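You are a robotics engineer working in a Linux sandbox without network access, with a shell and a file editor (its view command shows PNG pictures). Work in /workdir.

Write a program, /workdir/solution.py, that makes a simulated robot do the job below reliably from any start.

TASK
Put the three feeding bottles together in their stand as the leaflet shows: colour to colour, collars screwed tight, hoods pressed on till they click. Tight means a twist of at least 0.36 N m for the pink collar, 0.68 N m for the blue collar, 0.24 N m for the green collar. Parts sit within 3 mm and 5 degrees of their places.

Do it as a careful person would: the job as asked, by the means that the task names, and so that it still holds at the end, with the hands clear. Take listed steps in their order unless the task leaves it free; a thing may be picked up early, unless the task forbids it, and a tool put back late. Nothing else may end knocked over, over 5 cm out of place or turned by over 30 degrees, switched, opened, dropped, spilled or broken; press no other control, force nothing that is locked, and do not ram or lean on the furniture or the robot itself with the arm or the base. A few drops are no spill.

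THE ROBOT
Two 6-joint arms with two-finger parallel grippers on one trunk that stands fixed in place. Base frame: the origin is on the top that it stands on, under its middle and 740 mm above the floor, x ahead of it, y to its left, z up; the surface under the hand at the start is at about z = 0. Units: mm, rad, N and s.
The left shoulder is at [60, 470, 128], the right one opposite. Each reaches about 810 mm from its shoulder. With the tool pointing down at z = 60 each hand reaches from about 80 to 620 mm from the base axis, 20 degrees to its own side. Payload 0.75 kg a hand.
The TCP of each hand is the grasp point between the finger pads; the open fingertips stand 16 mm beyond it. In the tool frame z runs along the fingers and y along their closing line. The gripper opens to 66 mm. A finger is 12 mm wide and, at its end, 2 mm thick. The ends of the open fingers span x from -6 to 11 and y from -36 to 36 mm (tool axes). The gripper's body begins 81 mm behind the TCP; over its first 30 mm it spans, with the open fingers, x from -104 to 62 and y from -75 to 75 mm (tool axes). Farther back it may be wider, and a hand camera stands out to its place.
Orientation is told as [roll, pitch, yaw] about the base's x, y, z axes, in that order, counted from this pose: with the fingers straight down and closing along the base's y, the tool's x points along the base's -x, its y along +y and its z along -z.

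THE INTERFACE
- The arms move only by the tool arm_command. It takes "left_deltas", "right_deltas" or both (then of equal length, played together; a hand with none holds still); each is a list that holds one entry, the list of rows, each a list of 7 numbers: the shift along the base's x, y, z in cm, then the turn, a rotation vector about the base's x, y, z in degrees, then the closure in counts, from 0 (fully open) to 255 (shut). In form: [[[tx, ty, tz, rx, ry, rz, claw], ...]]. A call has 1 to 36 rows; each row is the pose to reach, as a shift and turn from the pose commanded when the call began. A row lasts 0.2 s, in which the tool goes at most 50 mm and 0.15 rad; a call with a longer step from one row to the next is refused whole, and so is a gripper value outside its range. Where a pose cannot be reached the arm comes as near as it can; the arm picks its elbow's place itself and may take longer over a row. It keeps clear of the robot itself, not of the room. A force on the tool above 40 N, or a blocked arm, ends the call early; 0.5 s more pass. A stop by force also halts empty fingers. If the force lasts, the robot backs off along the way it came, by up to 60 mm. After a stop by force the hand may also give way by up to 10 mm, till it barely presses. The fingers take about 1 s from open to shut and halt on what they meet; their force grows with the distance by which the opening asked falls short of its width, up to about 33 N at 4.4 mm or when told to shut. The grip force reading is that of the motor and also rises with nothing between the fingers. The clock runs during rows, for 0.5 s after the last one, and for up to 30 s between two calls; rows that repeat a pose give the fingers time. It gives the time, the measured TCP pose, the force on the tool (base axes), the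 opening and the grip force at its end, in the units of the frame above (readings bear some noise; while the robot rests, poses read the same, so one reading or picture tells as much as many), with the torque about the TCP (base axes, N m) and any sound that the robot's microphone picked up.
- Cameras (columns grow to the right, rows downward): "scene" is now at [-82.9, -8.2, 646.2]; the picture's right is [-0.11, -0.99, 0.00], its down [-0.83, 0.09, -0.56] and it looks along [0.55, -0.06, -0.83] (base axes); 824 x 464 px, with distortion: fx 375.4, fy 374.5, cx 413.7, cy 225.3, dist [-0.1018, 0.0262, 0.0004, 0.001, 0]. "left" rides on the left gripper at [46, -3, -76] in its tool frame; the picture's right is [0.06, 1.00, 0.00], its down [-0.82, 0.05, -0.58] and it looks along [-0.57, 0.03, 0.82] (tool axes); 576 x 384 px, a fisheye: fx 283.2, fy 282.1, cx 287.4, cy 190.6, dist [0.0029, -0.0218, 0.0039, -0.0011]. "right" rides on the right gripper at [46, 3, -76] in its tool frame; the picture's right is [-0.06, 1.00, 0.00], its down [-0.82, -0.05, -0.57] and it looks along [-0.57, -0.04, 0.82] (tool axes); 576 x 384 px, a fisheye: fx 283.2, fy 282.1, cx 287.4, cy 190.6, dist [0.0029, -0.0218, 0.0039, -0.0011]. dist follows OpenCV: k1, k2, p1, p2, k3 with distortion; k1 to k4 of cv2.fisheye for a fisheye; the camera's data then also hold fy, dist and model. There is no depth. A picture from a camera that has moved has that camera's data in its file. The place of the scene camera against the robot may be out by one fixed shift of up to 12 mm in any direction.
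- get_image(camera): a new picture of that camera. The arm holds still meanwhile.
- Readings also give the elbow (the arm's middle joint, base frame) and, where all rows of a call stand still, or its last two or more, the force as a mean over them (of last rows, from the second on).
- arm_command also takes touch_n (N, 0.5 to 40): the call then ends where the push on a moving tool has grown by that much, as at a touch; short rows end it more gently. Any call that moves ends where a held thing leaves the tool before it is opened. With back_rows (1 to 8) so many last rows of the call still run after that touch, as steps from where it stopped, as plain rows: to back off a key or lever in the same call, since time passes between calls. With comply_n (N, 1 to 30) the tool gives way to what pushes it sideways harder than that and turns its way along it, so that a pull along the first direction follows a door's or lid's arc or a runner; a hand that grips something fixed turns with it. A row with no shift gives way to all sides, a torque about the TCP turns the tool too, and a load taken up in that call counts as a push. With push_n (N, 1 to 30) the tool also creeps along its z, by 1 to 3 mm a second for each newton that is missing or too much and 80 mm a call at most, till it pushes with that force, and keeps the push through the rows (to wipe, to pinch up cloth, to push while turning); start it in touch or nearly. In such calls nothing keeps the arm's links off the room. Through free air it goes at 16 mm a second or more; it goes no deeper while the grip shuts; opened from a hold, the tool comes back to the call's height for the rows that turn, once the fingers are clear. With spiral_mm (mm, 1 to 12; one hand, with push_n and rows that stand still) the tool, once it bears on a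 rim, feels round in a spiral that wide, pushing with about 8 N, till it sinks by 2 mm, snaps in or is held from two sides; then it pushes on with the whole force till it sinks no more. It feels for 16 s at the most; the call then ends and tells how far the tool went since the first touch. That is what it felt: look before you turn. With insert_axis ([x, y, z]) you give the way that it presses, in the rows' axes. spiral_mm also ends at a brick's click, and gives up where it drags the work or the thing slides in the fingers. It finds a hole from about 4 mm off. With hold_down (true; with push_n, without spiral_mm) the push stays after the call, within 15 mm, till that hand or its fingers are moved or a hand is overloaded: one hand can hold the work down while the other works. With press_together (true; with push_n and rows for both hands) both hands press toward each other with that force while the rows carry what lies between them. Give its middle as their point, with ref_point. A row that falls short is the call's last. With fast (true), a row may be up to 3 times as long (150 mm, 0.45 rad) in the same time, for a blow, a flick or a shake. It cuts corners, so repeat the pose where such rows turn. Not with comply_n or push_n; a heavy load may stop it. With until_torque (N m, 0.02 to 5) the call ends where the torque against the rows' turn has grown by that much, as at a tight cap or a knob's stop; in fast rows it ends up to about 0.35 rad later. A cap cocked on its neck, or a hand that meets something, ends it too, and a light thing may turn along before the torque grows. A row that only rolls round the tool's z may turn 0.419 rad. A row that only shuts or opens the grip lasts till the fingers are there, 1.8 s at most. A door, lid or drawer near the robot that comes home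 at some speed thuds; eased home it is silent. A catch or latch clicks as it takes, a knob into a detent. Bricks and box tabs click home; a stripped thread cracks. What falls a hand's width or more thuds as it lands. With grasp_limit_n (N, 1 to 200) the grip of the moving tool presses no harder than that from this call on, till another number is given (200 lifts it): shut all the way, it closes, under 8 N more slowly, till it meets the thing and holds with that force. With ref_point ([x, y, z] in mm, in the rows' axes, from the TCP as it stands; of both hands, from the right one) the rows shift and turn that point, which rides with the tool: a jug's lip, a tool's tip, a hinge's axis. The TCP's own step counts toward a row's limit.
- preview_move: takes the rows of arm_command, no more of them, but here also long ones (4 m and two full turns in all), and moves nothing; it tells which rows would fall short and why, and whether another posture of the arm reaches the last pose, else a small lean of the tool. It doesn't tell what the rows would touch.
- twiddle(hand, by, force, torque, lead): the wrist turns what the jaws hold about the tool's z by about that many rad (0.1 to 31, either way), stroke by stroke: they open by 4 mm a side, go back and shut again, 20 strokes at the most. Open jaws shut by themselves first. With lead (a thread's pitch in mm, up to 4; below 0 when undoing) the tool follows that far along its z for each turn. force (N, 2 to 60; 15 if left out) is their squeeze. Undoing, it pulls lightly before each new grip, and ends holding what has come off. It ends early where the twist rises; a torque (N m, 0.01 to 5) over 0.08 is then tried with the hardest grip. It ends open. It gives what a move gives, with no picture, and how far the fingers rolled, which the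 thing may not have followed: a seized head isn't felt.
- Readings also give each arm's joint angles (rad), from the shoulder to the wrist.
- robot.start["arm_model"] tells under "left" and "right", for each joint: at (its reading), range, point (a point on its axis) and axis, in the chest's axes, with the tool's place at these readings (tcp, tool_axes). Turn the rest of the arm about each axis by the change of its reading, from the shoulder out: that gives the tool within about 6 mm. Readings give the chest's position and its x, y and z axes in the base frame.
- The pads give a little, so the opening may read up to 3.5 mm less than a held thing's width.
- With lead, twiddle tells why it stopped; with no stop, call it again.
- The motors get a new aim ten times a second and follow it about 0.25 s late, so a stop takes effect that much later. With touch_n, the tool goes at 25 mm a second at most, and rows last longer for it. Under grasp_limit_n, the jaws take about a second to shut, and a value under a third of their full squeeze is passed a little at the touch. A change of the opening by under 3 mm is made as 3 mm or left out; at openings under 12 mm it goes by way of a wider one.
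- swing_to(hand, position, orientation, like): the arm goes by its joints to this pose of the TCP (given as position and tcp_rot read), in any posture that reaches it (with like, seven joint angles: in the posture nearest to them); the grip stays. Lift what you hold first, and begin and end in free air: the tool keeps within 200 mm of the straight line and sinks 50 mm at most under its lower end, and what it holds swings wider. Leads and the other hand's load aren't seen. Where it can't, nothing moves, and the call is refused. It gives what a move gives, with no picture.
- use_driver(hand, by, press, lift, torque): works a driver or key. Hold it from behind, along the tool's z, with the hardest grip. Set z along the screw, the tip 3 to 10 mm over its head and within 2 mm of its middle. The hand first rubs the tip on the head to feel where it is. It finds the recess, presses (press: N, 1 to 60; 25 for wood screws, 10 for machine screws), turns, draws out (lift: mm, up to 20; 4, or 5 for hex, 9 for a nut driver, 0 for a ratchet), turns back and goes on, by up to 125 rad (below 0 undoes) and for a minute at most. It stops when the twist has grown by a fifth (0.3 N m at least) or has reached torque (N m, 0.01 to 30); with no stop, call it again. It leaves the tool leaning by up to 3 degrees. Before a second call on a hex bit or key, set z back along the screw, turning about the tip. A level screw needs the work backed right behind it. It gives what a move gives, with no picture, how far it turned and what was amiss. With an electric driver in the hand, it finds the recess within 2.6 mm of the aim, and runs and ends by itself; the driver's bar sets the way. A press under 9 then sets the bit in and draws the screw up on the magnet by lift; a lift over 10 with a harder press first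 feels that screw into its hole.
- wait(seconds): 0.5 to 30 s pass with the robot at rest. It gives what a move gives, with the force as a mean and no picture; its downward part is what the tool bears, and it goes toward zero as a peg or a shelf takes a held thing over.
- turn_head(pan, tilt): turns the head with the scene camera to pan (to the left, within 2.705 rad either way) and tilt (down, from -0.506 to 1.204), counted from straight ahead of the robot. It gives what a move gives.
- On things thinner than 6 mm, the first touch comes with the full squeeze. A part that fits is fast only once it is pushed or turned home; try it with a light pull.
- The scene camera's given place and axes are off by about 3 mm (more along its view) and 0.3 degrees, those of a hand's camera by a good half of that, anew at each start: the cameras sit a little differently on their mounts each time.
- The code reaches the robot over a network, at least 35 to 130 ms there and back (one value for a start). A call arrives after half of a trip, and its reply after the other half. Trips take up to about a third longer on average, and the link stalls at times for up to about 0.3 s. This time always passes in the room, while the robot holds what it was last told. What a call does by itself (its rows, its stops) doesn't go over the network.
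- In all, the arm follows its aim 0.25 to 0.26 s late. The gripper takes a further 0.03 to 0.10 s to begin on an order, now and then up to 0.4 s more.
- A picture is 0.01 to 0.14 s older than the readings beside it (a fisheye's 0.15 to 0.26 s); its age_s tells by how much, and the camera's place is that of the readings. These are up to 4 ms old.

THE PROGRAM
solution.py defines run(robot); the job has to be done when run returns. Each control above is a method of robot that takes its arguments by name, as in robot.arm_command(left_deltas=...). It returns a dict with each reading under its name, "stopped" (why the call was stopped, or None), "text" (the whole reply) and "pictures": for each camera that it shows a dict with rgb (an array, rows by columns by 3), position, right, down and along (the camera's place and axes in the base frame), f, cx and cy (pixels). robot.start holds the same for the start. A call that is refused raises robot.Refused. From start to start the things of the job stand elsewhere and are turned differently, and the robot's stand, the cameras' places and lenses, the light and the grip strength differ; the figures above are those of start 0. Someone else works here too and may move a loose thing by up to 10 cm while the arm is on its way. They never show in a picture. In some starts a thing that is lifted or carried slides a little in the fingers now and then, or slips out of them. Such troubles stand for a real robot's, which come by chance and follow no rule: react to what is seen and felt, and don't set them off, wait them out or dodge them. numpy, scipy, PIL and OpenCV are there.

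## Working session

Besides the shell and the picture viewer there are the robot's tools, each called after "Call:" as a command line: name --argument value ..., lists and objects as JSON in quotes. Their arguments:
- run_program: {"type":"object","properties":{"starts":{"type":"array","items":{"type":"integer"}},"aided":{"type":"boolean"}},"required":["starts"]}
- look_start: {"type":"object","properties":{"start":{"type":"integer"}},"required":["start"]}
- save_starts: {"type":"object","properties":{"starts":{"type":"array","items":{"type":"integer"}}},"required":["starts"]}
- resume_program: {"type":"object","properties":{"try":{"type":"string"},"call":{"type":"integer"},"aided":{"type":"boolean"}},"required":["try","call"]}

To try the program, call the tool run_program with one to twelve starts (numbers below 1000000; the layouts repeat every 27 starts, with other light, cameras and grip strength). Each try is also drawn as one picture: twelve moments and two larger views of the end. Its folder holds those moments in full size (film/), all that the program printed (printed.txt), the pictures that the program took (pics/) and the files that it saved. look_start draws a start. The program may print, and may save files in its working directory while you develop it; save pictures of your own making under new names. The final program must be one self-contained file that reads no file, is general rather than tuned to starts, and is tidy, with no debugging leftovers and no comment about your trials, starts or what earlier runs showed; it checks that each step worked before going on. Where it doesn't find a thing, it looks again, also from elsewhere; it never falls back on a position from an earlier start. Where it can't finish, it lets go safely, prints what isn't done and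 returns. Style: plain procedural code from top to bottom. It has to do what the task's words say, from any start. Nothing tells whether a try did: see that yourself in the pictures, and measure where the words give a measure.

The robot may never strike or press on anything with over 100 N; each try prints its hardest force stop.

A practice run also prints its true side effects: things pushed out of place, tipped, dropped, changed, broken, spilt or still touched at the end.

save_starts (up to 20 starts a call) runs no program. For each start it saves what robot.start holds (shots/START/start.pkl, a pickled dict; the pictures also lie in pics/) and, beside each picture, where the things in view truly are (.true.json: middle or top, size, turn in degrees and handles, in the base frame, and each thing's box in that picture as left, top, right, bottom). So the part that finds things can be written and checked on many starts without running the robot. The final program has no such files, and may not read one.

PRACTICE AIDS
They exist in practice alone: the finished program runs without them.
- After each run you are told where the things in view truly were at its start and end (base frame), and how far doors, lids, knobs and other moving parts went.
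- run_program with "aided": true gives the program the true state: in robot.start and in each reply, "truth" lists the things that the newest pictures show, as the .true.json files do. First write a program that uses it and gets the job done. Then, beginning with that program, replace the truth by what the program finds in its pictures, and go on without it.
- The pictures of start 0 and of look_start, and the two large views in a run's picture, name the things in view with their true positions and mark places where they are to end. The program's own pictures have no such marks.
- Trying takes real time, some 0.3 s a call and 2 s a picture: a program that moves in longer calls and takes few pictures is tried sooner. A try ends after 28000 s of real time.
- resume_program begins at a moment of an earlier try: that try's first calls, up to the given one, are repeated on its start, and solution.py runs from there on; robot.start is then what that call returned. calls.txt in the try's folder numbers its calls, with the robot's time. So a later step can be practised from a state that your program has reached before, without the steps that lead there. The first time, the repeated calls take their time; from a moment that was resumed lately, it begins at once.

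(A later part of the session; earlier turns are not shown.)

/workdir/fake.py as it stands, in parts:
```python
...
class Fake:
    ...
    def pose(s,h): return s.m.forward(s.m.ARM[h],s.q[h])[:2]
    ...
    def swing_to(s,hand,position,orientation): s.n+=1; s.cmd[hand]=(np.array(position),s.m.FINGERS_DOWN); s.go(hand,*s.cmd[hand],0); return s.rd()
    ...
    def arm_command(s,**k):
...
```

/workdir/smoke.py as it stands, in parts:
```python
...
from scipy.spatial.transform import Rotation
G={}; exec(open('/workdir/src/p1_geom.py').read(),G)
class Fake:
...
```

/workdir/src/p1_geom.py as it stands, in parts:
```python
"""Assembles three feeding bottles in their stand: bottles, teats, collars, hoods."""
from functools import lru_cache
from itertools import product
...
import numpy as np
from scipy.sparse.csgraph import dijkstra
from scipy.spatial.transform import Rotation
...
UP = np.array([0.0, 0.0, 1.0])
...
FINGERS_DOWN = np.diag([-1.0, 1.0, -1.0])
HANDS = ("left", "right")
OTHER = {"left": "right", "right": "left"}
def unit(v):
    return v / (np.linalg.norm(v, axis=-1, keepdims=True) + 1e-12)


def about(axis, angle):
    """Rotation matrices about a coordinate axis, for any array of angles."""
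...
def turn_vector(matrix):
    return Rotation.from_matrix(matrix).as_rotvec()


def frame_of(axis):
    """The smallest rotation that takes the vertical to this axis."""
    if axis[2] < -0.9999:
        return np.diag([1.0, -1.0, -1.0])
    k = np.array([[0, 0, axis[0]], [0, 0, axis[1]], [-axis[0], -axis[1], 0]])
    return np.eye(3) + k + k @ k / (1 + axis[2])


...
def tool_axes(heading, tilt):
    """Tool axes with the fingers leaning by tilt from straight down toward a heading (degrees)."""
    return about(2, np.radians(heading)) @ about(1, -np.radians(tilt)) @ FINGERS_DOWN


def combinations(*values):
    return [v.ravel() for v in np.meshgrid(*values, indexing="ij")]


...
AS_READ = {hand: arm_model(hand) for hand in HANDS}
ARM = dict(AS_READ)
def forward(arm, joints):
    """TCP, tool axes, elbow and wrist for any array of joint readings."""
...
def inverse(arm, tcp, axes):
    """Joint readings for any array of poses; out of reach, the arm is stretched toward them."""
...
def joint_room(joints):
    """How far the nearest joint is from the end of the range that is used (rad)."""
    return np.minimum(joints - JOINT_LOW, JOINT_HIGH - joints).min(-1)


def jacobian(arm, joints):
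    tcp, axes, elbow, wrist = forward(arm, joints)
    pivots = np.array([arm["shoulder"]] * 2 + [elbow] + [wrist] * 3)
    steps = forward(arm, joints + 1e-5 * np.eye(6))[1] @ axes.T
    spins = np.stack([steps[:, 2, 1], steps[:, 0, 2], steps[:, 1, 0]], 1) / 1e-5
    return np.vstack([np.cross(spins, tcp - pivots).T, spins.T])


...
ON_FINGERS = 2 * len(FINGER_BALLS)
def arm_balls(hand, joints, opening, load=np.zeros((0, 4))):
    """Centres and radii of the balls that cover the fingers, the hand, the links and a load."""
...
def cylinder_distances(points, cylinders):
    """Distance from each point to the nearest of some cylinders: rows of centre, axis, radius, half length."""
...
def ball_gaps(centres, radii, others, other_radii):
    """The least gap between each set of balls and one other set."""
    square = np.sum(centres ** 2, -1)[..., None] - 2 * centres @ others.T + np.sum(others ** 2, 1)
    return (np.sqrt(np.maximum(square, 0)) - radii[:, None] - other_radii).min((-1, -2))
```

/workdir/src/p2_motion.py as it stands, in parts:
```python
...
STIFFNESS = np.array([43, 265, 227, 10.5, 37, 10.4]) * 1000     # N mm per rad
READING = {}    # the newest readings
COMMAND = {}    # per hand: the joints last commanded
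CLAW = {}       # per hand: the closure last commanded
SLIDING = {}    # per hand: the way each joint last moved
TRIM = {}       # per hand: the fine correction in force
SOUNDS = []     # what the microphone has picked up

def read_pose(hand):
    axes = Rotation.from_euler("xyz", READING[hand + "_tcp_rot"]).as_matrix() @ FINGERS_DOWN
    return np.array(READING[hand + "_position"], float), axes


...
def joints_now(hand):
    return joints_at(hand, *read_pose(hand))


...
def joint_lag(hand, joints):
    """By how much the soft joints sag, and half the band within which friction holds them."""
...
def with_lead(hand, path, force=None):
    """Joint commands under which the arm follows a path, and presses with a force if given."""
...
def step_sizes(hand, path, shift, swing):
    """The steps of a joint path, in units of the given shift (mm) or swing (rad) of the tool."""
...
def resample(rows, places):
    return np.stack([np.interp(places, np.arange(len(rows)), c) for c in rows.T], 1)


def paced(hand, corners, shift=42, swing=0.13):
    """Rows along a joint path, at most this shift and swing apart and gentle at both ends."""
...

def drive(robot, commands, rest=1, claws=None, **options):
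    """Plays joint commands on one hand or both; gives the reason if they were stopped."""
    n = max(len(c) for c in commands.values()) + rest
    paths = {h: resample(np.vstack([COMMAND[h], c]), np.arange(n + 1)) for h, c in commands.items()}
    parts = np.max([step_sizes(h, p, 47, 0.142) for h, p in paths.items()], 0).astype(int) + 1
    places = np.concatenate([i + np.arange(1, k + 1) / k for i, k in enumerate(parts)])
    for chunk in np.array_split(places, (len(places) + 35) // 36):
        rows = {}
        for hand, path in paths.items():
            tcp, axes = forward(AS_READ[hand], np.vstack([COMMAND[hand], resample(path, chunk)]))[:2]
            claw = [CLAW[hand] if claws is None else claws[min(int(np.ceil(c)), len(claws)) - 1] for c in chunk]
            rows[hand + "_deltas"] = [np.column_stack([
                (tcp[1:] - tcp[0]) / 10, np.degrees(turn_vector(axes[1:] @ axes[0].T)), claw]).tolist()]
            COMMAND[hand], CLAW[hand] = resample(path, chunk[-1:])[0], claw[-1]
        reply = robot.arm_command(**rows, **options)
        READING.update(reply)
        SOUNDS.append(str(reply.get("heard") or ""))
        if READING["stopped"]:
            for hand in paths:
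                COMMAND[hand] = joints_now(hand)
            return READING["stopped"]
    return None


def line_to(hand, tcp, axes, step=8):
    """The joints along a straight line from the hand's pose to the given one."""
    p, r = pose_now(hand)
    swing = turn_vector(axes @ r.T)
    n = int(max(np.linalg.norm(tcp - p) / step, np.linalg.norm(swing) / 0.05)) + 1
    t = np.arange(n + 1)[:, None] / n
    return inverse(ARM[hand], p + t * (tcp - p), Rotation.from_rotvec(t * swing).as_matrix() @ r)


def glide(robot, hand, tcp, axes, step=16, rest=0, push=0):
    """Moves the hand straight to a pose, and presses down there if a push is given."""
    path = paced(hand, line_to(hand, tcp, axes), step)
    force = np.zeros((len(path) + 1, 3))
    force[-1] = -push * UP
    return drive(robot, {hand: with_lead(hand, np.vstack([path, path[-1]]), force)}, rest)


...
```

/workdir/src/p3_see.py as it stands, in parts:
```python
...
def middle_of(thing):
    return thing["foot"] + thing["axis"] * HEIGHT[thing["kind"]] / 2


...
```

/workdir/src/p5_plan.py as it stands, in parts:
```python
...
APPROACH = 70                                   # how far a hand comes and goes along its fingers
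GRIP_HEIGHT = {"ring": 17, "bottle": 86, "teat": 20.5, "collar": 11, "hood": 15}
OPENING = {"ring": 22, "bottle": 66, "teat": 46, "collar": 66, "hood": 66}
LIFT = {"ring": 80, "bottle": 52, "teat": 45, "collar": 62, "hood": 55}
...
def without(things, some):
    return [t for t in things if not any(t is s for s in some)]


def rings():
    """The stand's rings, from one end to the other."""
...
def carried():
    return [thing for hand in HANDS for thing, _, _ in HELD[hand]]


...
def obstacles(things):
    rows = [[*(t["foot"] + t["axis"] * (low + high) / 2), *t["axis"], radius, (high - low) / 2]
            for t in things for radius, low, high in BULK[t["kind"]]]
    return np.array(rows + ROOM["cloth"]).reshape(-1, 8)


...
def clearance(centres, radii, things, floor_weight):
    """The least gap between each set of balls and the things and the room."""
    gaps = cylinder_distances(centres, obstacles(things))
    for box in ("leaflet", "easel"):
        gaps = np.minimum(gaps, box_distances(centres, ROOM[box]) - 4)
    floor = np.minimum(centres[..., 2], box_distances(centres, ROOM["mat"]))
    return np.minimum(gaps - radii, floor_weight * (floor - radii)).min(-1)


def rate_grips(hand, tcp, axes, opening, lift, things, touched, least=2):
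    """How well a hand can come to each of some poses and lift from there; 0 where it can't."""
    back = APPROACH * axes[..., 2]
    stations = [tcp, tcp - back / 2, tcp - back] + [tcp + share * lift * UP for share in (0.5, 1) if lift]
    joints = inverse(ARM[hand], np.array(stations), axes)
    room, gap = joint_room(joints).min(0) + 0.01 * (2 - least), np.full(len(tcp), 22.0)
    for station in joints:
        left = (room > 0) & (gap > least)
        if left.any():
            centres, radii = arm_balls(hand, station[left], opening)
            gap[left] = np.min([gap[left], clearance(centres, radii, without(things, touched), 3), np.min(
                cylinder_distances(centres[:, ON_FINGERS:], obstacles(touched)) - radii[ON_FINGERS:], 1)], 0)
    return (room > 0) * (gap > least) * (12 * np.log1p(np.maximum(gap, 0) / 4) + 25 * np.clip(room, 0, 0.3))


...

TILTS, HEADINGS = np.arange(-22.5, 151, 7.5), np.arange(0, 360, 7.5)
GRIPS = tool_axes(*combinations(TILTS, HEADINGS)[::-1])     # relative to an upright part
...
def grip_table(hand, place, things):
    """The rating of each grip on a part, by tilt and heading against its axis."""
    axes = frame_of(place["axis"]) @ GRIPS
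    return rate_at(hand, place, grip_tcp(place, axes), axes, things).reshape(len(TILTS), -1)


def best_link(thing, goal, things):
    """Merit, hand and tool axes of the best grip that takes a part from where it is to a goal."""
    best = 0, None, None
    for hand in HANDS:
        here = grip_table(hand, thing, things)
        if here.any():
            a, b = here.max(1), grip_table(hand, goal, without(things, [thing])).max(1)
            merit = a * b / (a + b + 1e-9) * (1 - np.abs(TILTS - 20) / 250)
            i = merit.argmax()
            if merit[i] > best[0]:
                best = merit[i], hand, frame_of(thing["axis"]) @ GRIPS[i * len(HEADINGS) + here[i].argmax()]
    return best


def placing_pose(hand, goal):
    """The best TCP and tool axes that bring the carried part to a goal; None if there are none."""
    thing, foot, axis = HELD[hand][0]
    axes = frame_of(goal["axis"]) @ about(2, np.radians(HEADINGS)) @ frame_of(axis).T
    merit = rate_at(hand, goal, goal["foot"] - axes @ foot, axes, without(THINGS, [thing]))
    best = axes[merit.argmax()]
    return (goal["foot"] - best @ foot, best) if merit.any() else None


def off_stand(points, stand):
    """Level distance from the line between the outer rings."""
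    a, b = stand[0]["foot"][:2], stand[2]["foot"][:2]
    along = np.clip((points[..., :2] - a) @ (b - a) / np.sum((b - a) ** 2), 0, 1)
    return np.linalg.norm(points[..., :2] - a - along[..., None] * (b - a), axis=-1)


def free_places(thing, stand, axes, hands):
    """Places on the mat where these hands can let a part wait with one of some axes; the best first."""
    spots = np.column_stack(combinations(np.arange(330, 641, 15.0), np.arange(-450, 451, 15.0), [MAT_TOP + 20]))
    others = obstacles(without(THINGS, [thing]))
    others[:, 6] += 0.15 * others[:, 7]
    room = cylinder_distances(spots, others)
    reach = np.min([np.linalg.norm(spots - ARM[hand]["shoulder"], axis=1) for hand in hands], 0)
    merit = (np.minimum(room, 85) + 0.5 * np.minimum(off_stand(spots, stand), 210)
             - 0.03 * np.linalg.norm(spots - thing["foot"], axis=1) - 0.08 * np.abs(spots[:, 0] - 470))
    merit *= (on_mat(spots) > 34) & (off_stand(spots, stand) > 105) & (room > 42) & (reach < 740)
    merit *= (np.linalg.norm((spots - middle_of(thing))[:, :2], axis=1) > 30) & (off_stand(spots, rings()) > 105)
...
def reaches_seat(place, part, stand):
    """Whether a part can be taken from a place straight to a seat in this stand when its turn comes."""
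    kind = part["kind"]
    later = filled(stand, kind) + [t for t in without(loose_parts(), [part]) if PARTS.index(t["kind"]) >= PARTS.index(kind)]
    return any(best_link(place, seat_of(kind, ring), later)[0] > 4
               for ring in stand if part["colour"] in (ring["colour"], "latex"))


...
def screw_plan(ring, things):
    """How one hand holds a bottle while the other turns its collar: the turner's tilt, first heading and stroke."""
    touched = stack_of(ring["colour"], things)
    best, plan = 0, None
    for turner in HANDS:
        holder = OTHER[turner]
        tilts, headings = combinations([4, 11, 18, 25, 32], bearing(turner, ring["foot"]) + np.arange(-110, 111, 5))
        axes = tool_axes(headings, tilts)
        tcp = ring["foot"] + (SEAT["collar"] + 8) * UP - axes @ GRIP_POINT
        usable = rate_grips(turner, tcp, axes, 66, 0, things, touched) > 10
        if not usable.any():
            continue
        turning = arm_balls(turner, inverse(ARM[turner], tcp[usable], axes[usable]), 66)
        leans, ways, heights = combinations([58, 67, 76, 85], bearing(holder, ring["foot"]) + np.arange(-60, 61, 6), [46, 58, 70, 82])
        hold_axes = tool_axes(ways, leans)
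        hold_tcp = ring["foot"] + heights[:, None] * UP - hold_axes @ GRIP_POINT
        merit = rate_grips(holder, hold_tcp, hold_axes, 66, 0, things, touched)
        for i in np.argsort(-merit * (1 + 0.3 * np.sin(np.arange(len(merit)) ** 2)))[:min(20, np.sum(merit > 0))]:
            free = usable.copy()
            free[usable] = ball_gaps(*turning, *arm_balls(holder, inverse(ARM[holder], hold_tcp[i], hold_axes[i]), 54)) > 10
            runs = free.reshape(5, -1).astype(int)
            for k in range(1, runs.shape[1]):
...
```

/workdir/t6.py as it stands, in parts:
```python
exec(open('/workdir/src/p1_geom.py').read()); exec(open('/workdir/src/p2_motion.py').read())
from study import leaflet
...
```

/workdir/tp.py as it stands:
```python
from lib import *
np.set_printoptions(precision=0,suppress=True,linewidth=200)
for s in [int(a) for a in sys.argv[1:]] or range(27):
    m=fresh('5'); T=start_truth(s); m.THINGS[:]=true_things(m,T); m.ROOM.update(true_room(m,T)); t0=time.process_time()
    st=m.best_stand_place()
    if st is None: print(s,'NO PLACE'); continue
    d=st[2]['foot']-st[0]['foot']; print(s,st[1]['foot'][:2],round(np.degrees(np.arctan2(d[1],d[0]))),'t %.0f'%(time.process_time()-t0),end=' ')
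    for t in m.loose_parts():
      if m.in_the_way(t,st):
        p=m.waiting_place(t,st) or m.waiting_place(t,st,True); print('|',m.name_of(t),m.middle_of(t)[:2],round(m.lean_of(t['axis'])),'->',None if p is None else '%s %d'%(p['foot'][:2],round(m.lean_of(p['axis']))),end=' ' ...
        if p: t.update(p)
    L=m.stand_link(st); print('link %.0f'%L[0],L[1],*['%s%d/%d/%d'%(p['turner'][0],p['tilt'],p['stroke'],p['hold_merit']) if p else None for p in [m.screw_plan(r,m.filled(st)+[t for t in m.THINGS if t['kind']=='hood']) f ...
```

```bash
cd /workdir; python3 ins.py 020 bottle | cut -c1-200 | head -50; python3 ins.py 020 collar | cut -c1-200 | head -50; grep -h "short by" -r runs/021_start1/*.txt | head -3 | cut -c1-600
```

```text
s0#50 l t30h0: S(2,2) l6.6(-1.6,2.8;-1) l1.9(-0.4,0.8;12) T =z80,1°
s0#74 r t49h-94: l13.0(1.0,-0.8;2) l1.7(1.8,0.8;9) T =z80,1°
s0#101 r t30h-0: S(2,0) l11.9(0.6,-1.9;1) l1.7(1.5,-1.0;12) T =z79,1°
s1#73 l t53h0: S(2,-0) l11.5(-1.0,-0.1;2) l2.1(0.7,-1.1;9) T =z81,0°
s1#97 r t23h-0: l11.1(-1.2,-0.6;0) l1.7(0.7,1.2;12) T =z81,0°
s1#119 r t23h-0: l10.9(-0.5,-1.1;2) l2.2(-0.0,0.0;13) T =z81,0°
s2#50 r t46h-90: l12.6(-2.5,1.8;1) l1.9(-0.0,1.5;12) T =z81,0°
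s2#72 r t23h0: l11.5(-1.5,-1.0;0) l2.3(-0.0,0.2;13) T =z81,0°
s3#51 l t52h-0: S(2,-2) l14.4(1.2,1.9;-0) l2.8(1.8,-0.2;8) T =z81,0°
s3#74 r t48h-87: l11.7(-2.4,-0.2;2) l1.7(-0.2,0.4;11) T =z81,0°
s3#95 r t22h0: l12.4(-0.4,-1.4;1) l2.0(0.8,-1.0;13) T =z81,0°
s4#77 l t30h-0: l11.1(0.3,1.6;1) l2.9(1.4,-0.6;10) T =z81,0°
s4#99 r t38h30: S(3,-1) l24.1(5.5,0.9;12) w14.6(-1.3,-2.2;1) l3.2(0.5,0.7;8) F l11.5(-0.1,-1.8;-1) l2.7(1.0,0.4;13) T =z81,0°
s4#135 r t38h15: l12.8(-0.6,-0.8;2) l3.0(1.0,0.9;11) T =z81,0°
s5#53 l t60h30: l5.1(-1.4,3.6;-0) l2.7(0.7,0.6;6) T =z80,1°
s5#76 r t23h-0: l10.9(-0.9,-0.8;2) l2.3(0.9,0.3;12) T =z80,1°
s5#96 r t23h-0: l11.7(-0.7,-0.6;3) l2.7(1.0,0.8;14) T =z79,1°
s6#69 l t30h0: l18.4(0.1,1.9;-1) l0.6(-0.4,0.0;7) T =z81,0°
s6#92 r t38h-0: l10.8(-1.6,-1.8;0) l2.2(-0.3,0.2;10) T =z81,0°
s6#113 r t38h-0: l10.1(-1.6,-2.0;2) l1.7(-1.5,0.2;6) T =z81,0°
s7#50 l t30h-0: S(4,-4) l23.2(2.6,-3.3;3) w12.8(-1.7,2.3;-1) l2.0(1.2,-0.7;7) T =z81,0°
s7#74 r t37h0: l14.4(-0.3,-0.8;0) l2.5(0.5,0.1;6) T =z81,0°
s7#100 r t30h-0: S(2,-1) l10.0(-1.6,-2.8;-0) l2.9(-0.4,-0.7;8) T =z81,0°
s8#33 l t42h81: S(2,3) l2.0(-0.7,-1.4;10)
s8#54 r t45h23: l0.6(2.0,-3.0;8)
s8#92 r t23h82: l13.8(-0.2,-0.6;2) l6.0(1.3,0.1;13) F l13.1(-0.9,-2.0;2) l1.9(1.2,-1.7;11) T =z81,0°
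s8#122 r t16h-0: S(2,-3) l15.3(0.7,0.7;2) l1.9(0.8,-0.0;3) T =z81,0°
s8#144 r t31h22: S(3,-2) l19.7(0.9,1.5;1) w9.2(-0.1,-1.5;1) l2.5(1.0,0.4;8) T =z81,0°
s9#51 l t35h85: l7.6(1.4,3.9;1) l3.7(2.5,0.7;12) F l9.1(2.0,3.1;2) l3.1(2.1,1.4;14) T =z81,0°
s9#81 r t15h-0: S(2,1) l8.8(-1.6,-1.6;1) l1.2(0.1,-0.1;12) T =z81,0°
s9#104 l t68h-60: l9.1(0.4,2.7;1) l3.9(1.1,0.9;11) F l7.8(-0.1,3.6;2) l2.4(0.9,0.5;7) T =z81,0°
s1#182 l t60h-7: l10.7(0.0,-1.5;8) w1.8(-1.4,0.6;1) T =z147,0°
s1#203 l t45h30: S(4,-1) l7.5(0.9,-0.5;6) w1.2(-0.7,0.1;0) T =z147,0°
s2#145 l t53h-53: l12.1(0.3,-1.7;11) w11.3(-0.3,-0.1;5) w11.3(-1.8,0.8;4) F l4.0(1.0,0.1;8) l4.0(1.1,-1.1;11) F S(1,3) l2.3(-1.3,-1.4;4) T =z147,0°
s2#184 r t22h22: l1.4(-0.6,-1.1;2) T =z147,0°
s3#192 l t53h-135: l0.7(-1.8,1.0;5) T =z147,0°
s3#215 l t46h7: S(2,-3) l0.9(-2.6,1.9;4) T =z147,0°
s3#239 r t22h-22: l1.8(-1.6,0.1;4) T =z147,0°
s4#33 l t38h-38: !the pink collar isn't as expect
s4#38 r t51h37: l1.2(0.7,0.8;10)
s5#197 r t46h45: l8.4(2.5,-1.2;11) w2.1(-1.1,-1.0;3) T =z147,1°
s5#218 l t52h-98: l0.8(-1.7,0.6;1) T =z146,1°
s5#240 r t27h15: l10.3(2.7,1.6;11) w1.7(-1.7,-2.2;1) T =z145,1°
s6#33 r t38h98: l0.4(0.2,-0.2;8)
s6#208 r t57h-15: !the pink collar isn't as expect
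s6#212 r t53h60: S(3,4) l10.9(-0.2,1.2;6) w11.1(-2.0,-1.1;5) w2.2(-1.5,-2.6;3) T =z147,0°
s8#73 l t45h45: l0.6(0.4,0.6;6)
s8#491 r t60h90: l0.6(-1.7,-0.9;4) T =z147,0° !no room to screw the pink colla
s9#198 l t38h-67: l13.9(1.4,-2.3;12) w14.2(0.3,0.1;5) w15.6(0.5,0.0;6) F l14.5(0.0,-2.0;11) w14.8(-1.8,0.5;4) w15.9(-1.0,0.2;5) F l14.8(0.1,-3.3;12) w14.7(1.2,0.8;4) w16.2(1.0,0.3;6) F l6.6(0.5,-1.8;4
s9#266 l t37h45: S(4,-1) !can't bring the collar to its p
s9#361 l t45h30: l3.7(-0.9,1.9;4) l4.2(-0.5,0.1;5) F l3.3(0.2,1.9;4) l3.5(-0.5,1.5;7) F l11.2(-0.9,-0.2;6) w3.9(-1.5,2.5;-1) l3.9(0.2,-0.4;7) F l4.3(-0.7,-0.6;5) l4.5(-1.1,-1.4;6) F l11.7(1.6,0.5;9) w
s9#422 l t45h38: l4.0(0.2,-0.9;7) l9.7(-2.0,0.8;2) F l15.7(-0.4,0.0;3) w4.9(-1.2,0.6;0) l3.3(-1.1,-0.8;9) F S(2,-6) l21.9(-3.3,0.4;2) w22.0(-1.0,0.9;1) w23.1(0.8,3.2;2) F l2.0(-0.9,-0.6;7) T =z146,1°
s9#472 r t54h37: l11.0(0.5,0.7;10) w11.0(-1.0,0.0;6) w11.2(-1.0,0.3;5) F l10.0(0.3,0.0;10) w1.4(-1.7,-0.4;2) T =z147,1°
preview {'stopped': None, 'text': 'right hand would fall short: row 2 (row 2: the arm is stretched; short by 344.0 mm and 0.0 rad; no clear posture reaches the last pose from here)', 'right hand would fall short': 'row 2 (row 2: the arm is stretched; short by 344.0 mm and 0.0 rad; no clear posture reaches the last pose from here)', 'truth': [{'name': 'bottle stand', 'centre': [475.0, -26.0, 24.0], 'size': [260.0, 90.0, 32.0], 'yaw': 91.0, 'tilt': 0, 'foot_top_z': [8.0, 40.0]}, {'name': 'pink feeding bottle', 'centre': [414.0, 263.0, 71.0], 'size': [54.0, 54.0, 125.0], 'yaw': 91.0, 'tilt': 0, '
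beyond t 32.6 l [  1.5  -2.1 -14.5] q-qc [ 0.    0.02  0.01  0.    0.   -0.  ] r [  8.9   3.2 -11.4] q-qc [-0.01  0.14 -0.23  0.    0.11 -0.01] elbow 0.253 None ['right hand out of reach, approached as far as the arm can: row 2 (row 2: the arm is stretched; short by 11.0 mm and 0.0 rad)'] ['stopped', 'text', 'clock', 'truth', 'pictures', 'arm_model', 'stopped in row 1 (right hand)']
```

```bash
cd /workdir; cp -r src src_020; python3 - <<'EOF'
import re
def sub(path, old, new, count=1):
    s=open(path).read()
    assert s.count(old)>=1, (path, old[:60])
    assert count!=1 or s.count(old)==1, (path, 'many', old[:60])
    open(path,'w').write(s.replace(old,new))
def between(path, a, b, new):
    s=open(path).read(); i=s.index(a); j=s.index(b,i) if b else len(s)
    open(path,'w').write(s[:i]+new+s[j:])

p='src/p2_motion.py'
sub(p,"SOUNDS = []     # what","ADRIFT = set()  # the hands whose command is known only roughly, since a stop\nSOUNDS = []     # what")
between(p,'def drive(','def line_to(','''def drive(robot, commands, rest=1, claws=None, **options):
    """Plays joint commands on one hand or both; gives the reason if they ended early."""
    n = max(len(c) for c in commands.values()) + rest
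    paths = {h: resample(np.vstack([COMMAND[h], c]), np.arange(n + 1)) for h, c in commands.items()}
    places = np.arange(n + 1.0)
    for _ in range(3):
        sizes = np.max([step_sizes(h, resample(p, places), 47, 0.142) for h, p in paths.items()], 0)
        places = np.hstack([0] + [np.linspace(a, b, int(size) + 2)[1:] for a, b, size in zip(places, places[1:], sizes)])
    for chunk in np.array_split(places[1:], (len(places) + 34) // 36):
        rows = {}
        for hand, path in paths.items():
            tcp, axes = forward(AS_READ[hand], np.vstack([COMMAND[hand], resample(path, chunk)]))[:2]
            claw = [CLAW[hand] if claws is None else claws[min(int(np.ceil(c)), len(claws)) - 1] for c in chunk]
            rows[hand + "_deltas"] = [np.column_stack([
                (tcp[1:] - tcp[0]) / 10, np.degrees(turn_vector(axes[1:] @ axes[0].T)), claw]).tolist()]
        reply = robot.arm_command(**rows, **options)
        READING.update(reply)
        SOUNDS.append(str(reply.get("heard") or ""))
        for hand, path in paths.items():
            COMMAND[hand], CLAW[hand] = resample(path, chunk[-1:])[0], rows[hand + "_deltas"][0][-1][6]
        if reply["stopped"] or OUT_OF_REACH in reply["text"]:
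            for hand in HANDS if reply["stopped"] else paths:
                COMMAND[hand] = joints_now(hand)
                ADRIFT.add(hand)
            return reply["stopped"] or OUT_OF_REACH
    return None


def command_anew(robot, hand, joints):
    """Sends an arm to nearby joints by an absolute command, on which later shifts can build."""
    command = with_lead(hand, joints[None])[0]
    tcp, axes = forward(AS_READ[hand], command)[:2]
    angles = Rotation.from_matrix(axes @ FINGERS_DOWN).as_euler("xyz")
    with suppress(robot.Refused):
        READING.update(robot.swing_to(hand=hand, position=tcp.tolist(), orientation=angles.tolist(),
                                      like=list(READING[hand + "_joint angles"])))
        COMMAND[hand] = command
        ADRIFT.discard(hand)


''')
sub(p,"READING = {}    # the newest","OUT_OF_REACH = \"out of reach\"\nREADING = {}    # the newest")
between(p,'def glide(',None,'''def glide(robot, hand, tcp, axes, step=16, rest=1):
    """Moves the hand straight to a pose."""
    return drive(robot, {hand: with_lead(hand, paced(hand, line_to(hand, tcp, axes), step))}, rest)


def nudge(robot, hand, change, rows=1):
    """Turns some joints a little from the command in force, and leaves the others as they are."""
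    change = change * (np.abs(change) > 0.001)
    way = np.where(change != 0, np.sign(change), SLIDING[hand])
    start = COMMAND[hand] + 0.85 * (way - SLIDING[hand]) * joint_lag(hand, joints_now(hand))[1]
    SLIDING[hand] = way
    return drive(robot, {hand: np.linspace(start, start + change, rows + 1)[1:]})


def settle(robot, hand, point, target, within, tries):
    """Brings a point that rides with the tool to a target, mainly by the light wrist joints; gives the miss."""
    for attempt in range(tries + 1):
        q = joints_now(hand)
        tcp, axes = forward(ARM[hand], q)[:2]
        miss = target - tcp - axes @ point
        if attempt == tries or (np.linalg.norm(miss[:2]) < within and abs(miss[2]) < 2.5):
            return miss
        j = jacobian(ARM[hand], q)
        j = j[:3] + np.cross(j[3:].T, axes @ point).T
        freedom = np.array([0.5 if np.linalg.norm(miss[:2]) > 3 else 0, 0, 0.6, 1, 1, 0])
        j = j * freedom
        change = freedom * (j.T @ np.linalg.solve(j @ j.T + 400 * np.eye(3), np.clip(miss, -8, 8)))
        TRIM[hand] = TRIM[hand] + change
        nudge(robot, hand, change)


def set_grip(robot, hand, claw, limit=200):
    CLAW[hand] = claw
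    return drive(robot, {hand: COMMAND[hand][None]}, grasp_limit_n=limit)


def wake(robot):
    """Gives both arms a known command, a little above where they are."""
    for hand in HANDS:
        COMMAND[hand], CLAW[hand], SLIDING[hand], TRIM[hand] = joints_now(hand), 0, np.zeros(6), np.zeros(6)
        ADRIFT.add(hand)
        command_anew(robot, hand, inverse(AS_READ[hand], read_pose(hand)[0] + 5 * UP, FINGERS_DOWN))
''')
p='src/p1_geom.py'
sub(p,"from functools","from contextlib import suppress\nfrom functools")
sub(p,"from scipy.sparse","from scipy.optimize import linear_sum_assignment\nfrom scipy.sparse")

p='src/p5_plan.py'
sub(p,'"teat": 20.5, "collar": 11','"teat": 23.5, "collar": 11')
sub(p,"ROOM[box]) - 4)","ROOM[box]) - 8)")
between(p,'def rate_grips(','TILTS, HEADINGS =','''def stations(hand, tcp, axes, lift):
    """The joints at a grip, on the way to it, and lifted from it."""
    back = APPROACH * axes[..., 2]
    places = [tcp, tcp - back / 2, tcp - back] + [tcp + share * lift * UP for share in (0.5, 1) if lift]
    return inverse(ARM[hand], np.array(places), axes)


def rate_grips(hand, tcp, axes, opening, lift, things, touched, least=2):
    """How well a hand can come to each of some poses and lift from there; 0 where it can't."""
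    joints = stations(hand, tcp, axes, lift)
    room, gap = joint_room(joints).min(0) + 0.01 * (2 - least), np.full(len(tcp), 22.0)
    for station in joints:
        left = (room > 0) & (gap > least)
        if left.any():
            centres, radii = arm_balls(hand, station[left], opening)
            gap[left] = np.min([gap[left], clearance(centres, radii, without(things, touched), 3), np.min(
                cylinder_distances(centres[:, ON_FINGERS:], obstacles(touched)) - radii[ON_FINGERS:], 1)], 0)
    return (room > 0) * (gap > least) * (12 * np.log1p(np.maximum(gap, 0) / 4) + 25 * np.clip(room, 0, 0.3))


def is_over(thing, other):
    return np.linalg.norm((middle_of(thing) - other["foot"])[:2]) < 25


def rate_at(hand, place, tcp, axes, things, least=2):
    """Rates grips on a part at this place, where the fingers may come near it and the parts under it."""
    touched = [place] + [t for t in things if t["ring"] and is_over(place, t)]
    return rate_grips(hand, tcp, axes, OPENING[place["kind"]], LIFT[place["kind"]], things, touched, least)


''')
between(p,'def best_link(','def off_stand(','''def best_link(thing, goal, things):
    """Merit, hand and tool axes of the best grip that takes a part from where it is to a goal."""
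    best, link = 0, (0, None, None)
    for hand in HANDS:
        here = grip_table(hand, thing, things)
        if here.any():
            a, b = here.max(1), grip_table(hand, goal, without(things, [thing])).max(1)
            merit = a * b / (a + b + 1e-9) * (1 - np.abs(TILTS - 20) / 250)
            liking = merit * np.where(TILTS > 38, 0.7, 1)
            i = liking.argmax()
            if liking[i] > best:
                best, link = liking[i], (merit[i], hand, frame_of(thing["axis"]) @ GRIPS[i * len(HEADINGS) + here[i].argmax()])
    return link


def placing_pose(hand, goal, thing, foot, axis):
    """The best TCP and tool axes that bring a part, which sits so in the hand, to a goal; None if there are none."""
    axes = frame_of(goal["axis"]) @ about(2, np.radians(HEADINGS)) @ frame_of(axis).T
    merit = rate_at(hand, goal, goal["foot"] - axes @ foot, axes, without(THINGS, [thing]))
    best = axes[merit.argmax()]
    return (goal["foot"] - best @ foot, best) if merit.any() else None


def watching_joints(hand, seat, poses):
    """Joints with which a hand's camera shows a seat from the side, clear of the other hand's poses; or None."""
    other, target = OTHER[hand], seat["foot"] + 35 * UP
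    centres, radii = arm_balls(other, np.vstack([joints_now(other)] + [stations(other, *pose, 60) for pose in poses]), 66)
    headings, tilts, distances = combinations(ARM[hand]["sense"] * np.arange(34, 147, 14), [18, 30, 42], [220, 270, 330])
    axes = tool_axes(headings, tilts)
    tcp = target - distances[:, None] * (axes @ unit(np.array([-1, 0, 1]))) - axes @ MOUNT[hand][0]
    joints = np.vstack([joints_now(hand), inverse(ARM[hand], tcp, axes)])
    tcp, axes = forward(ARM[hand], joints)[:2]
    rays = target - tcp - axes @ MOUNT[hand][0]
    x, y, z = np.einsum("ni,nij->jn", unit(rays), axes)
    balls = arm_balls(hand, joints, 66)
    gaps = np.minimum(clearance(*balls, without(THINGS, carried()), 0.6),
                      ball_gaps(*balls, centres.reshape(-1, 3), np.tile(radii, len(centres))) - 15)
    gaps[0] += 6
    across = unit(np.cross(UP, rings()[2]["foot"] - rings()[0]["foot"]))
    merit = (unit(rays) @ across) ** 2 / np.maximum(np.linalg.norm(rays, axis=1), 240) * np.r_[1.45, np.ones(len(tilts))]
    merit *= (np.abs(np.degrees(np.arctan2(-x, z)) - 45) < 15) & (np.abs(y) < 0.45) & (gaps > 22) & (joint_room(joints) > 0.05)
    return joints[merit.argmax()] if merit.any() else None


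''')
sub(p,'''for ring in stand if part["colour"] in (ring["colour"], "latex"))''','''for ring in stand if part.get("for", part["colour"]) in (ring["colour"], "latex"))''')
sub(p,'''        usable = rate_grips(turner, tcp, axes, 66, 0, things, touched) > 10
        if not usable.any():
            continue
        turning = arm_balls(turner, inverse(ARM[turner], tcp[usable], axes[usable]), 66)
''','''        joints = inverse(ARM[turner], tcp, axes)
        usable = (rate_grips(turner, tcp, axes, 66, 0, things, touched) > 10) & (joints[:, 1] < 1.13) & (joints[:, 2] > 0.6)
        if not usable.any():
            continue
        turning = arm_balls(turner, joints[usable], 66)
''')
EOF
OMP_NUM_THREADS=1 timeout 560 python3 tp.py 0 1 2 3 4 5 6 7 8 9 10 11 12 13 > /tmp/tpa.txt & OMP_NUM_THREADS=1 timeout 560 python3 tp.py 14 15 16 17 18 19 20 21 22 23 24 25 26 > /tmp/tpb.txt; wait; cat /tmp/tpa.txt /tmp/tpb.txt
```

```text
0 [450.  60.] -10 t 1 link 12 left l18/110/24 l18/110/23 l32/60/26
1 [462. -60.] 10 t 11 | latex teat [388. -49.] 0 -> [ 510. -300.] 0 link 10 right r4/110/24 r25/110/25 r32/55/25
2 [450. -85.] 20 t 7 | blue bottle [ 519. -469.] 90 -> [ 615. -330.] 0 link 8 right r11/110/19 r11/110/20 r25/60/27
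3 [450. -85.] 20 t 1 link 12 right r18/110/20 r11/110/20 r25/60/27
4 [450. -35.] -10 t 9 | green hood [367. -43.] 0 -> [ 405. -330.] 0 link 14 right r11/110/26 r25/110/25 r32/80/19
5 [ 450. -110.] 10 t 9 link 13 right r18/110/25 r4/110/24 r25/85/22
6 [462.  60.] -10 t 11 | pink collar [367.  79.] 0 -> [ 615. -150.] 0 link 12 left l4/110/24 l25/110/25 l32/55/25
7 [450.  60.] -10 t 1 link 12 left l11/110/23 l18/110/23 l32/60/26
8 [462.  60.] -10 t 18 | latex teat [561.  45.] 0 -> [ 615. -165.] 0 | pink collar [453. 132.] 0 -> [540. 240.] 0 link 10 left l32/110/23 l25/110/25 l32/55/25
9 [462. -60.] 10 t 1 link 10 right r4/110/24 r25/110/25 r32/55/25
10 [450. -85.] -170 t 13 | green collar [437. -46.] 0 -> [465. 135.] 0 link 15 right r25/70/23 r11/110/23 r4/110/24
11 [450. -35.] -10 t 1 link 15 right r18/110/26 r25/110/25 r32/80/19
12 [450. -35.] -10 t 1 link 13 right r18/110/24 r25/110/25 r32/80/19
13 [450. -85.] 20 t 6 | latex teat [353. -91.] 0 -> [ 480. -300.] 0 link 8 right r4/110/19 r18/110/18 r32/55/28
14 [450.  60.] -10 t 1 link 15 left l4/110/20 l18/110/23 l32/60/26
15 [462. -35.] 170 t 3 link 12 right r32/60/17 r32/105/26 r25/110/28
16 [450. -35.] -10 t 2 link 13 right r32/110/28 r25/110/25 r32/80/19
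17 [450. -35.] -10 t 4 link 9 right r25/110/28 r25/110/25 r32/80/19
18 [450. -35.] -10 t 1 link 15 right r18/110/24 r25/110/25 r32/80/19
19 [450.  35.] 10 t 6 | green bottle [355.  61.] 0 -> [ 600. -150.] 0 link 8 right l18/110/27 l25/110/26 l32/80/19
20 [462.  60.] -10 t 3 link 12 left l32/110/23 l25/110/25 l32/55/25
21 [450. -35.] 170 t 2 link 13 right r32/80/19 r25/110/25 r25/110/28
22 [ 450. -110.] -160 t 7 link 15 right r25/90/24 r4/110/21 r11/110/20
23 [450. -35.] -10 t 9 | latex teat [670. -19.] 18 -> [ 615. -150.] 0 link 14 right r25/110/26 r25/110/25 r32/80/19
24 [450. -60.] 10 t 1 link 15 right r25/110/23 r25/110/25 r32/60/26
25 [462. -35.] -10 t 1 link 11 right r11/110/22 r25/110/25 r32/70/17
26 [462.  60.] 0 t 6 link 12 left l4/110/26 l25/110/25 l32/65/21
```

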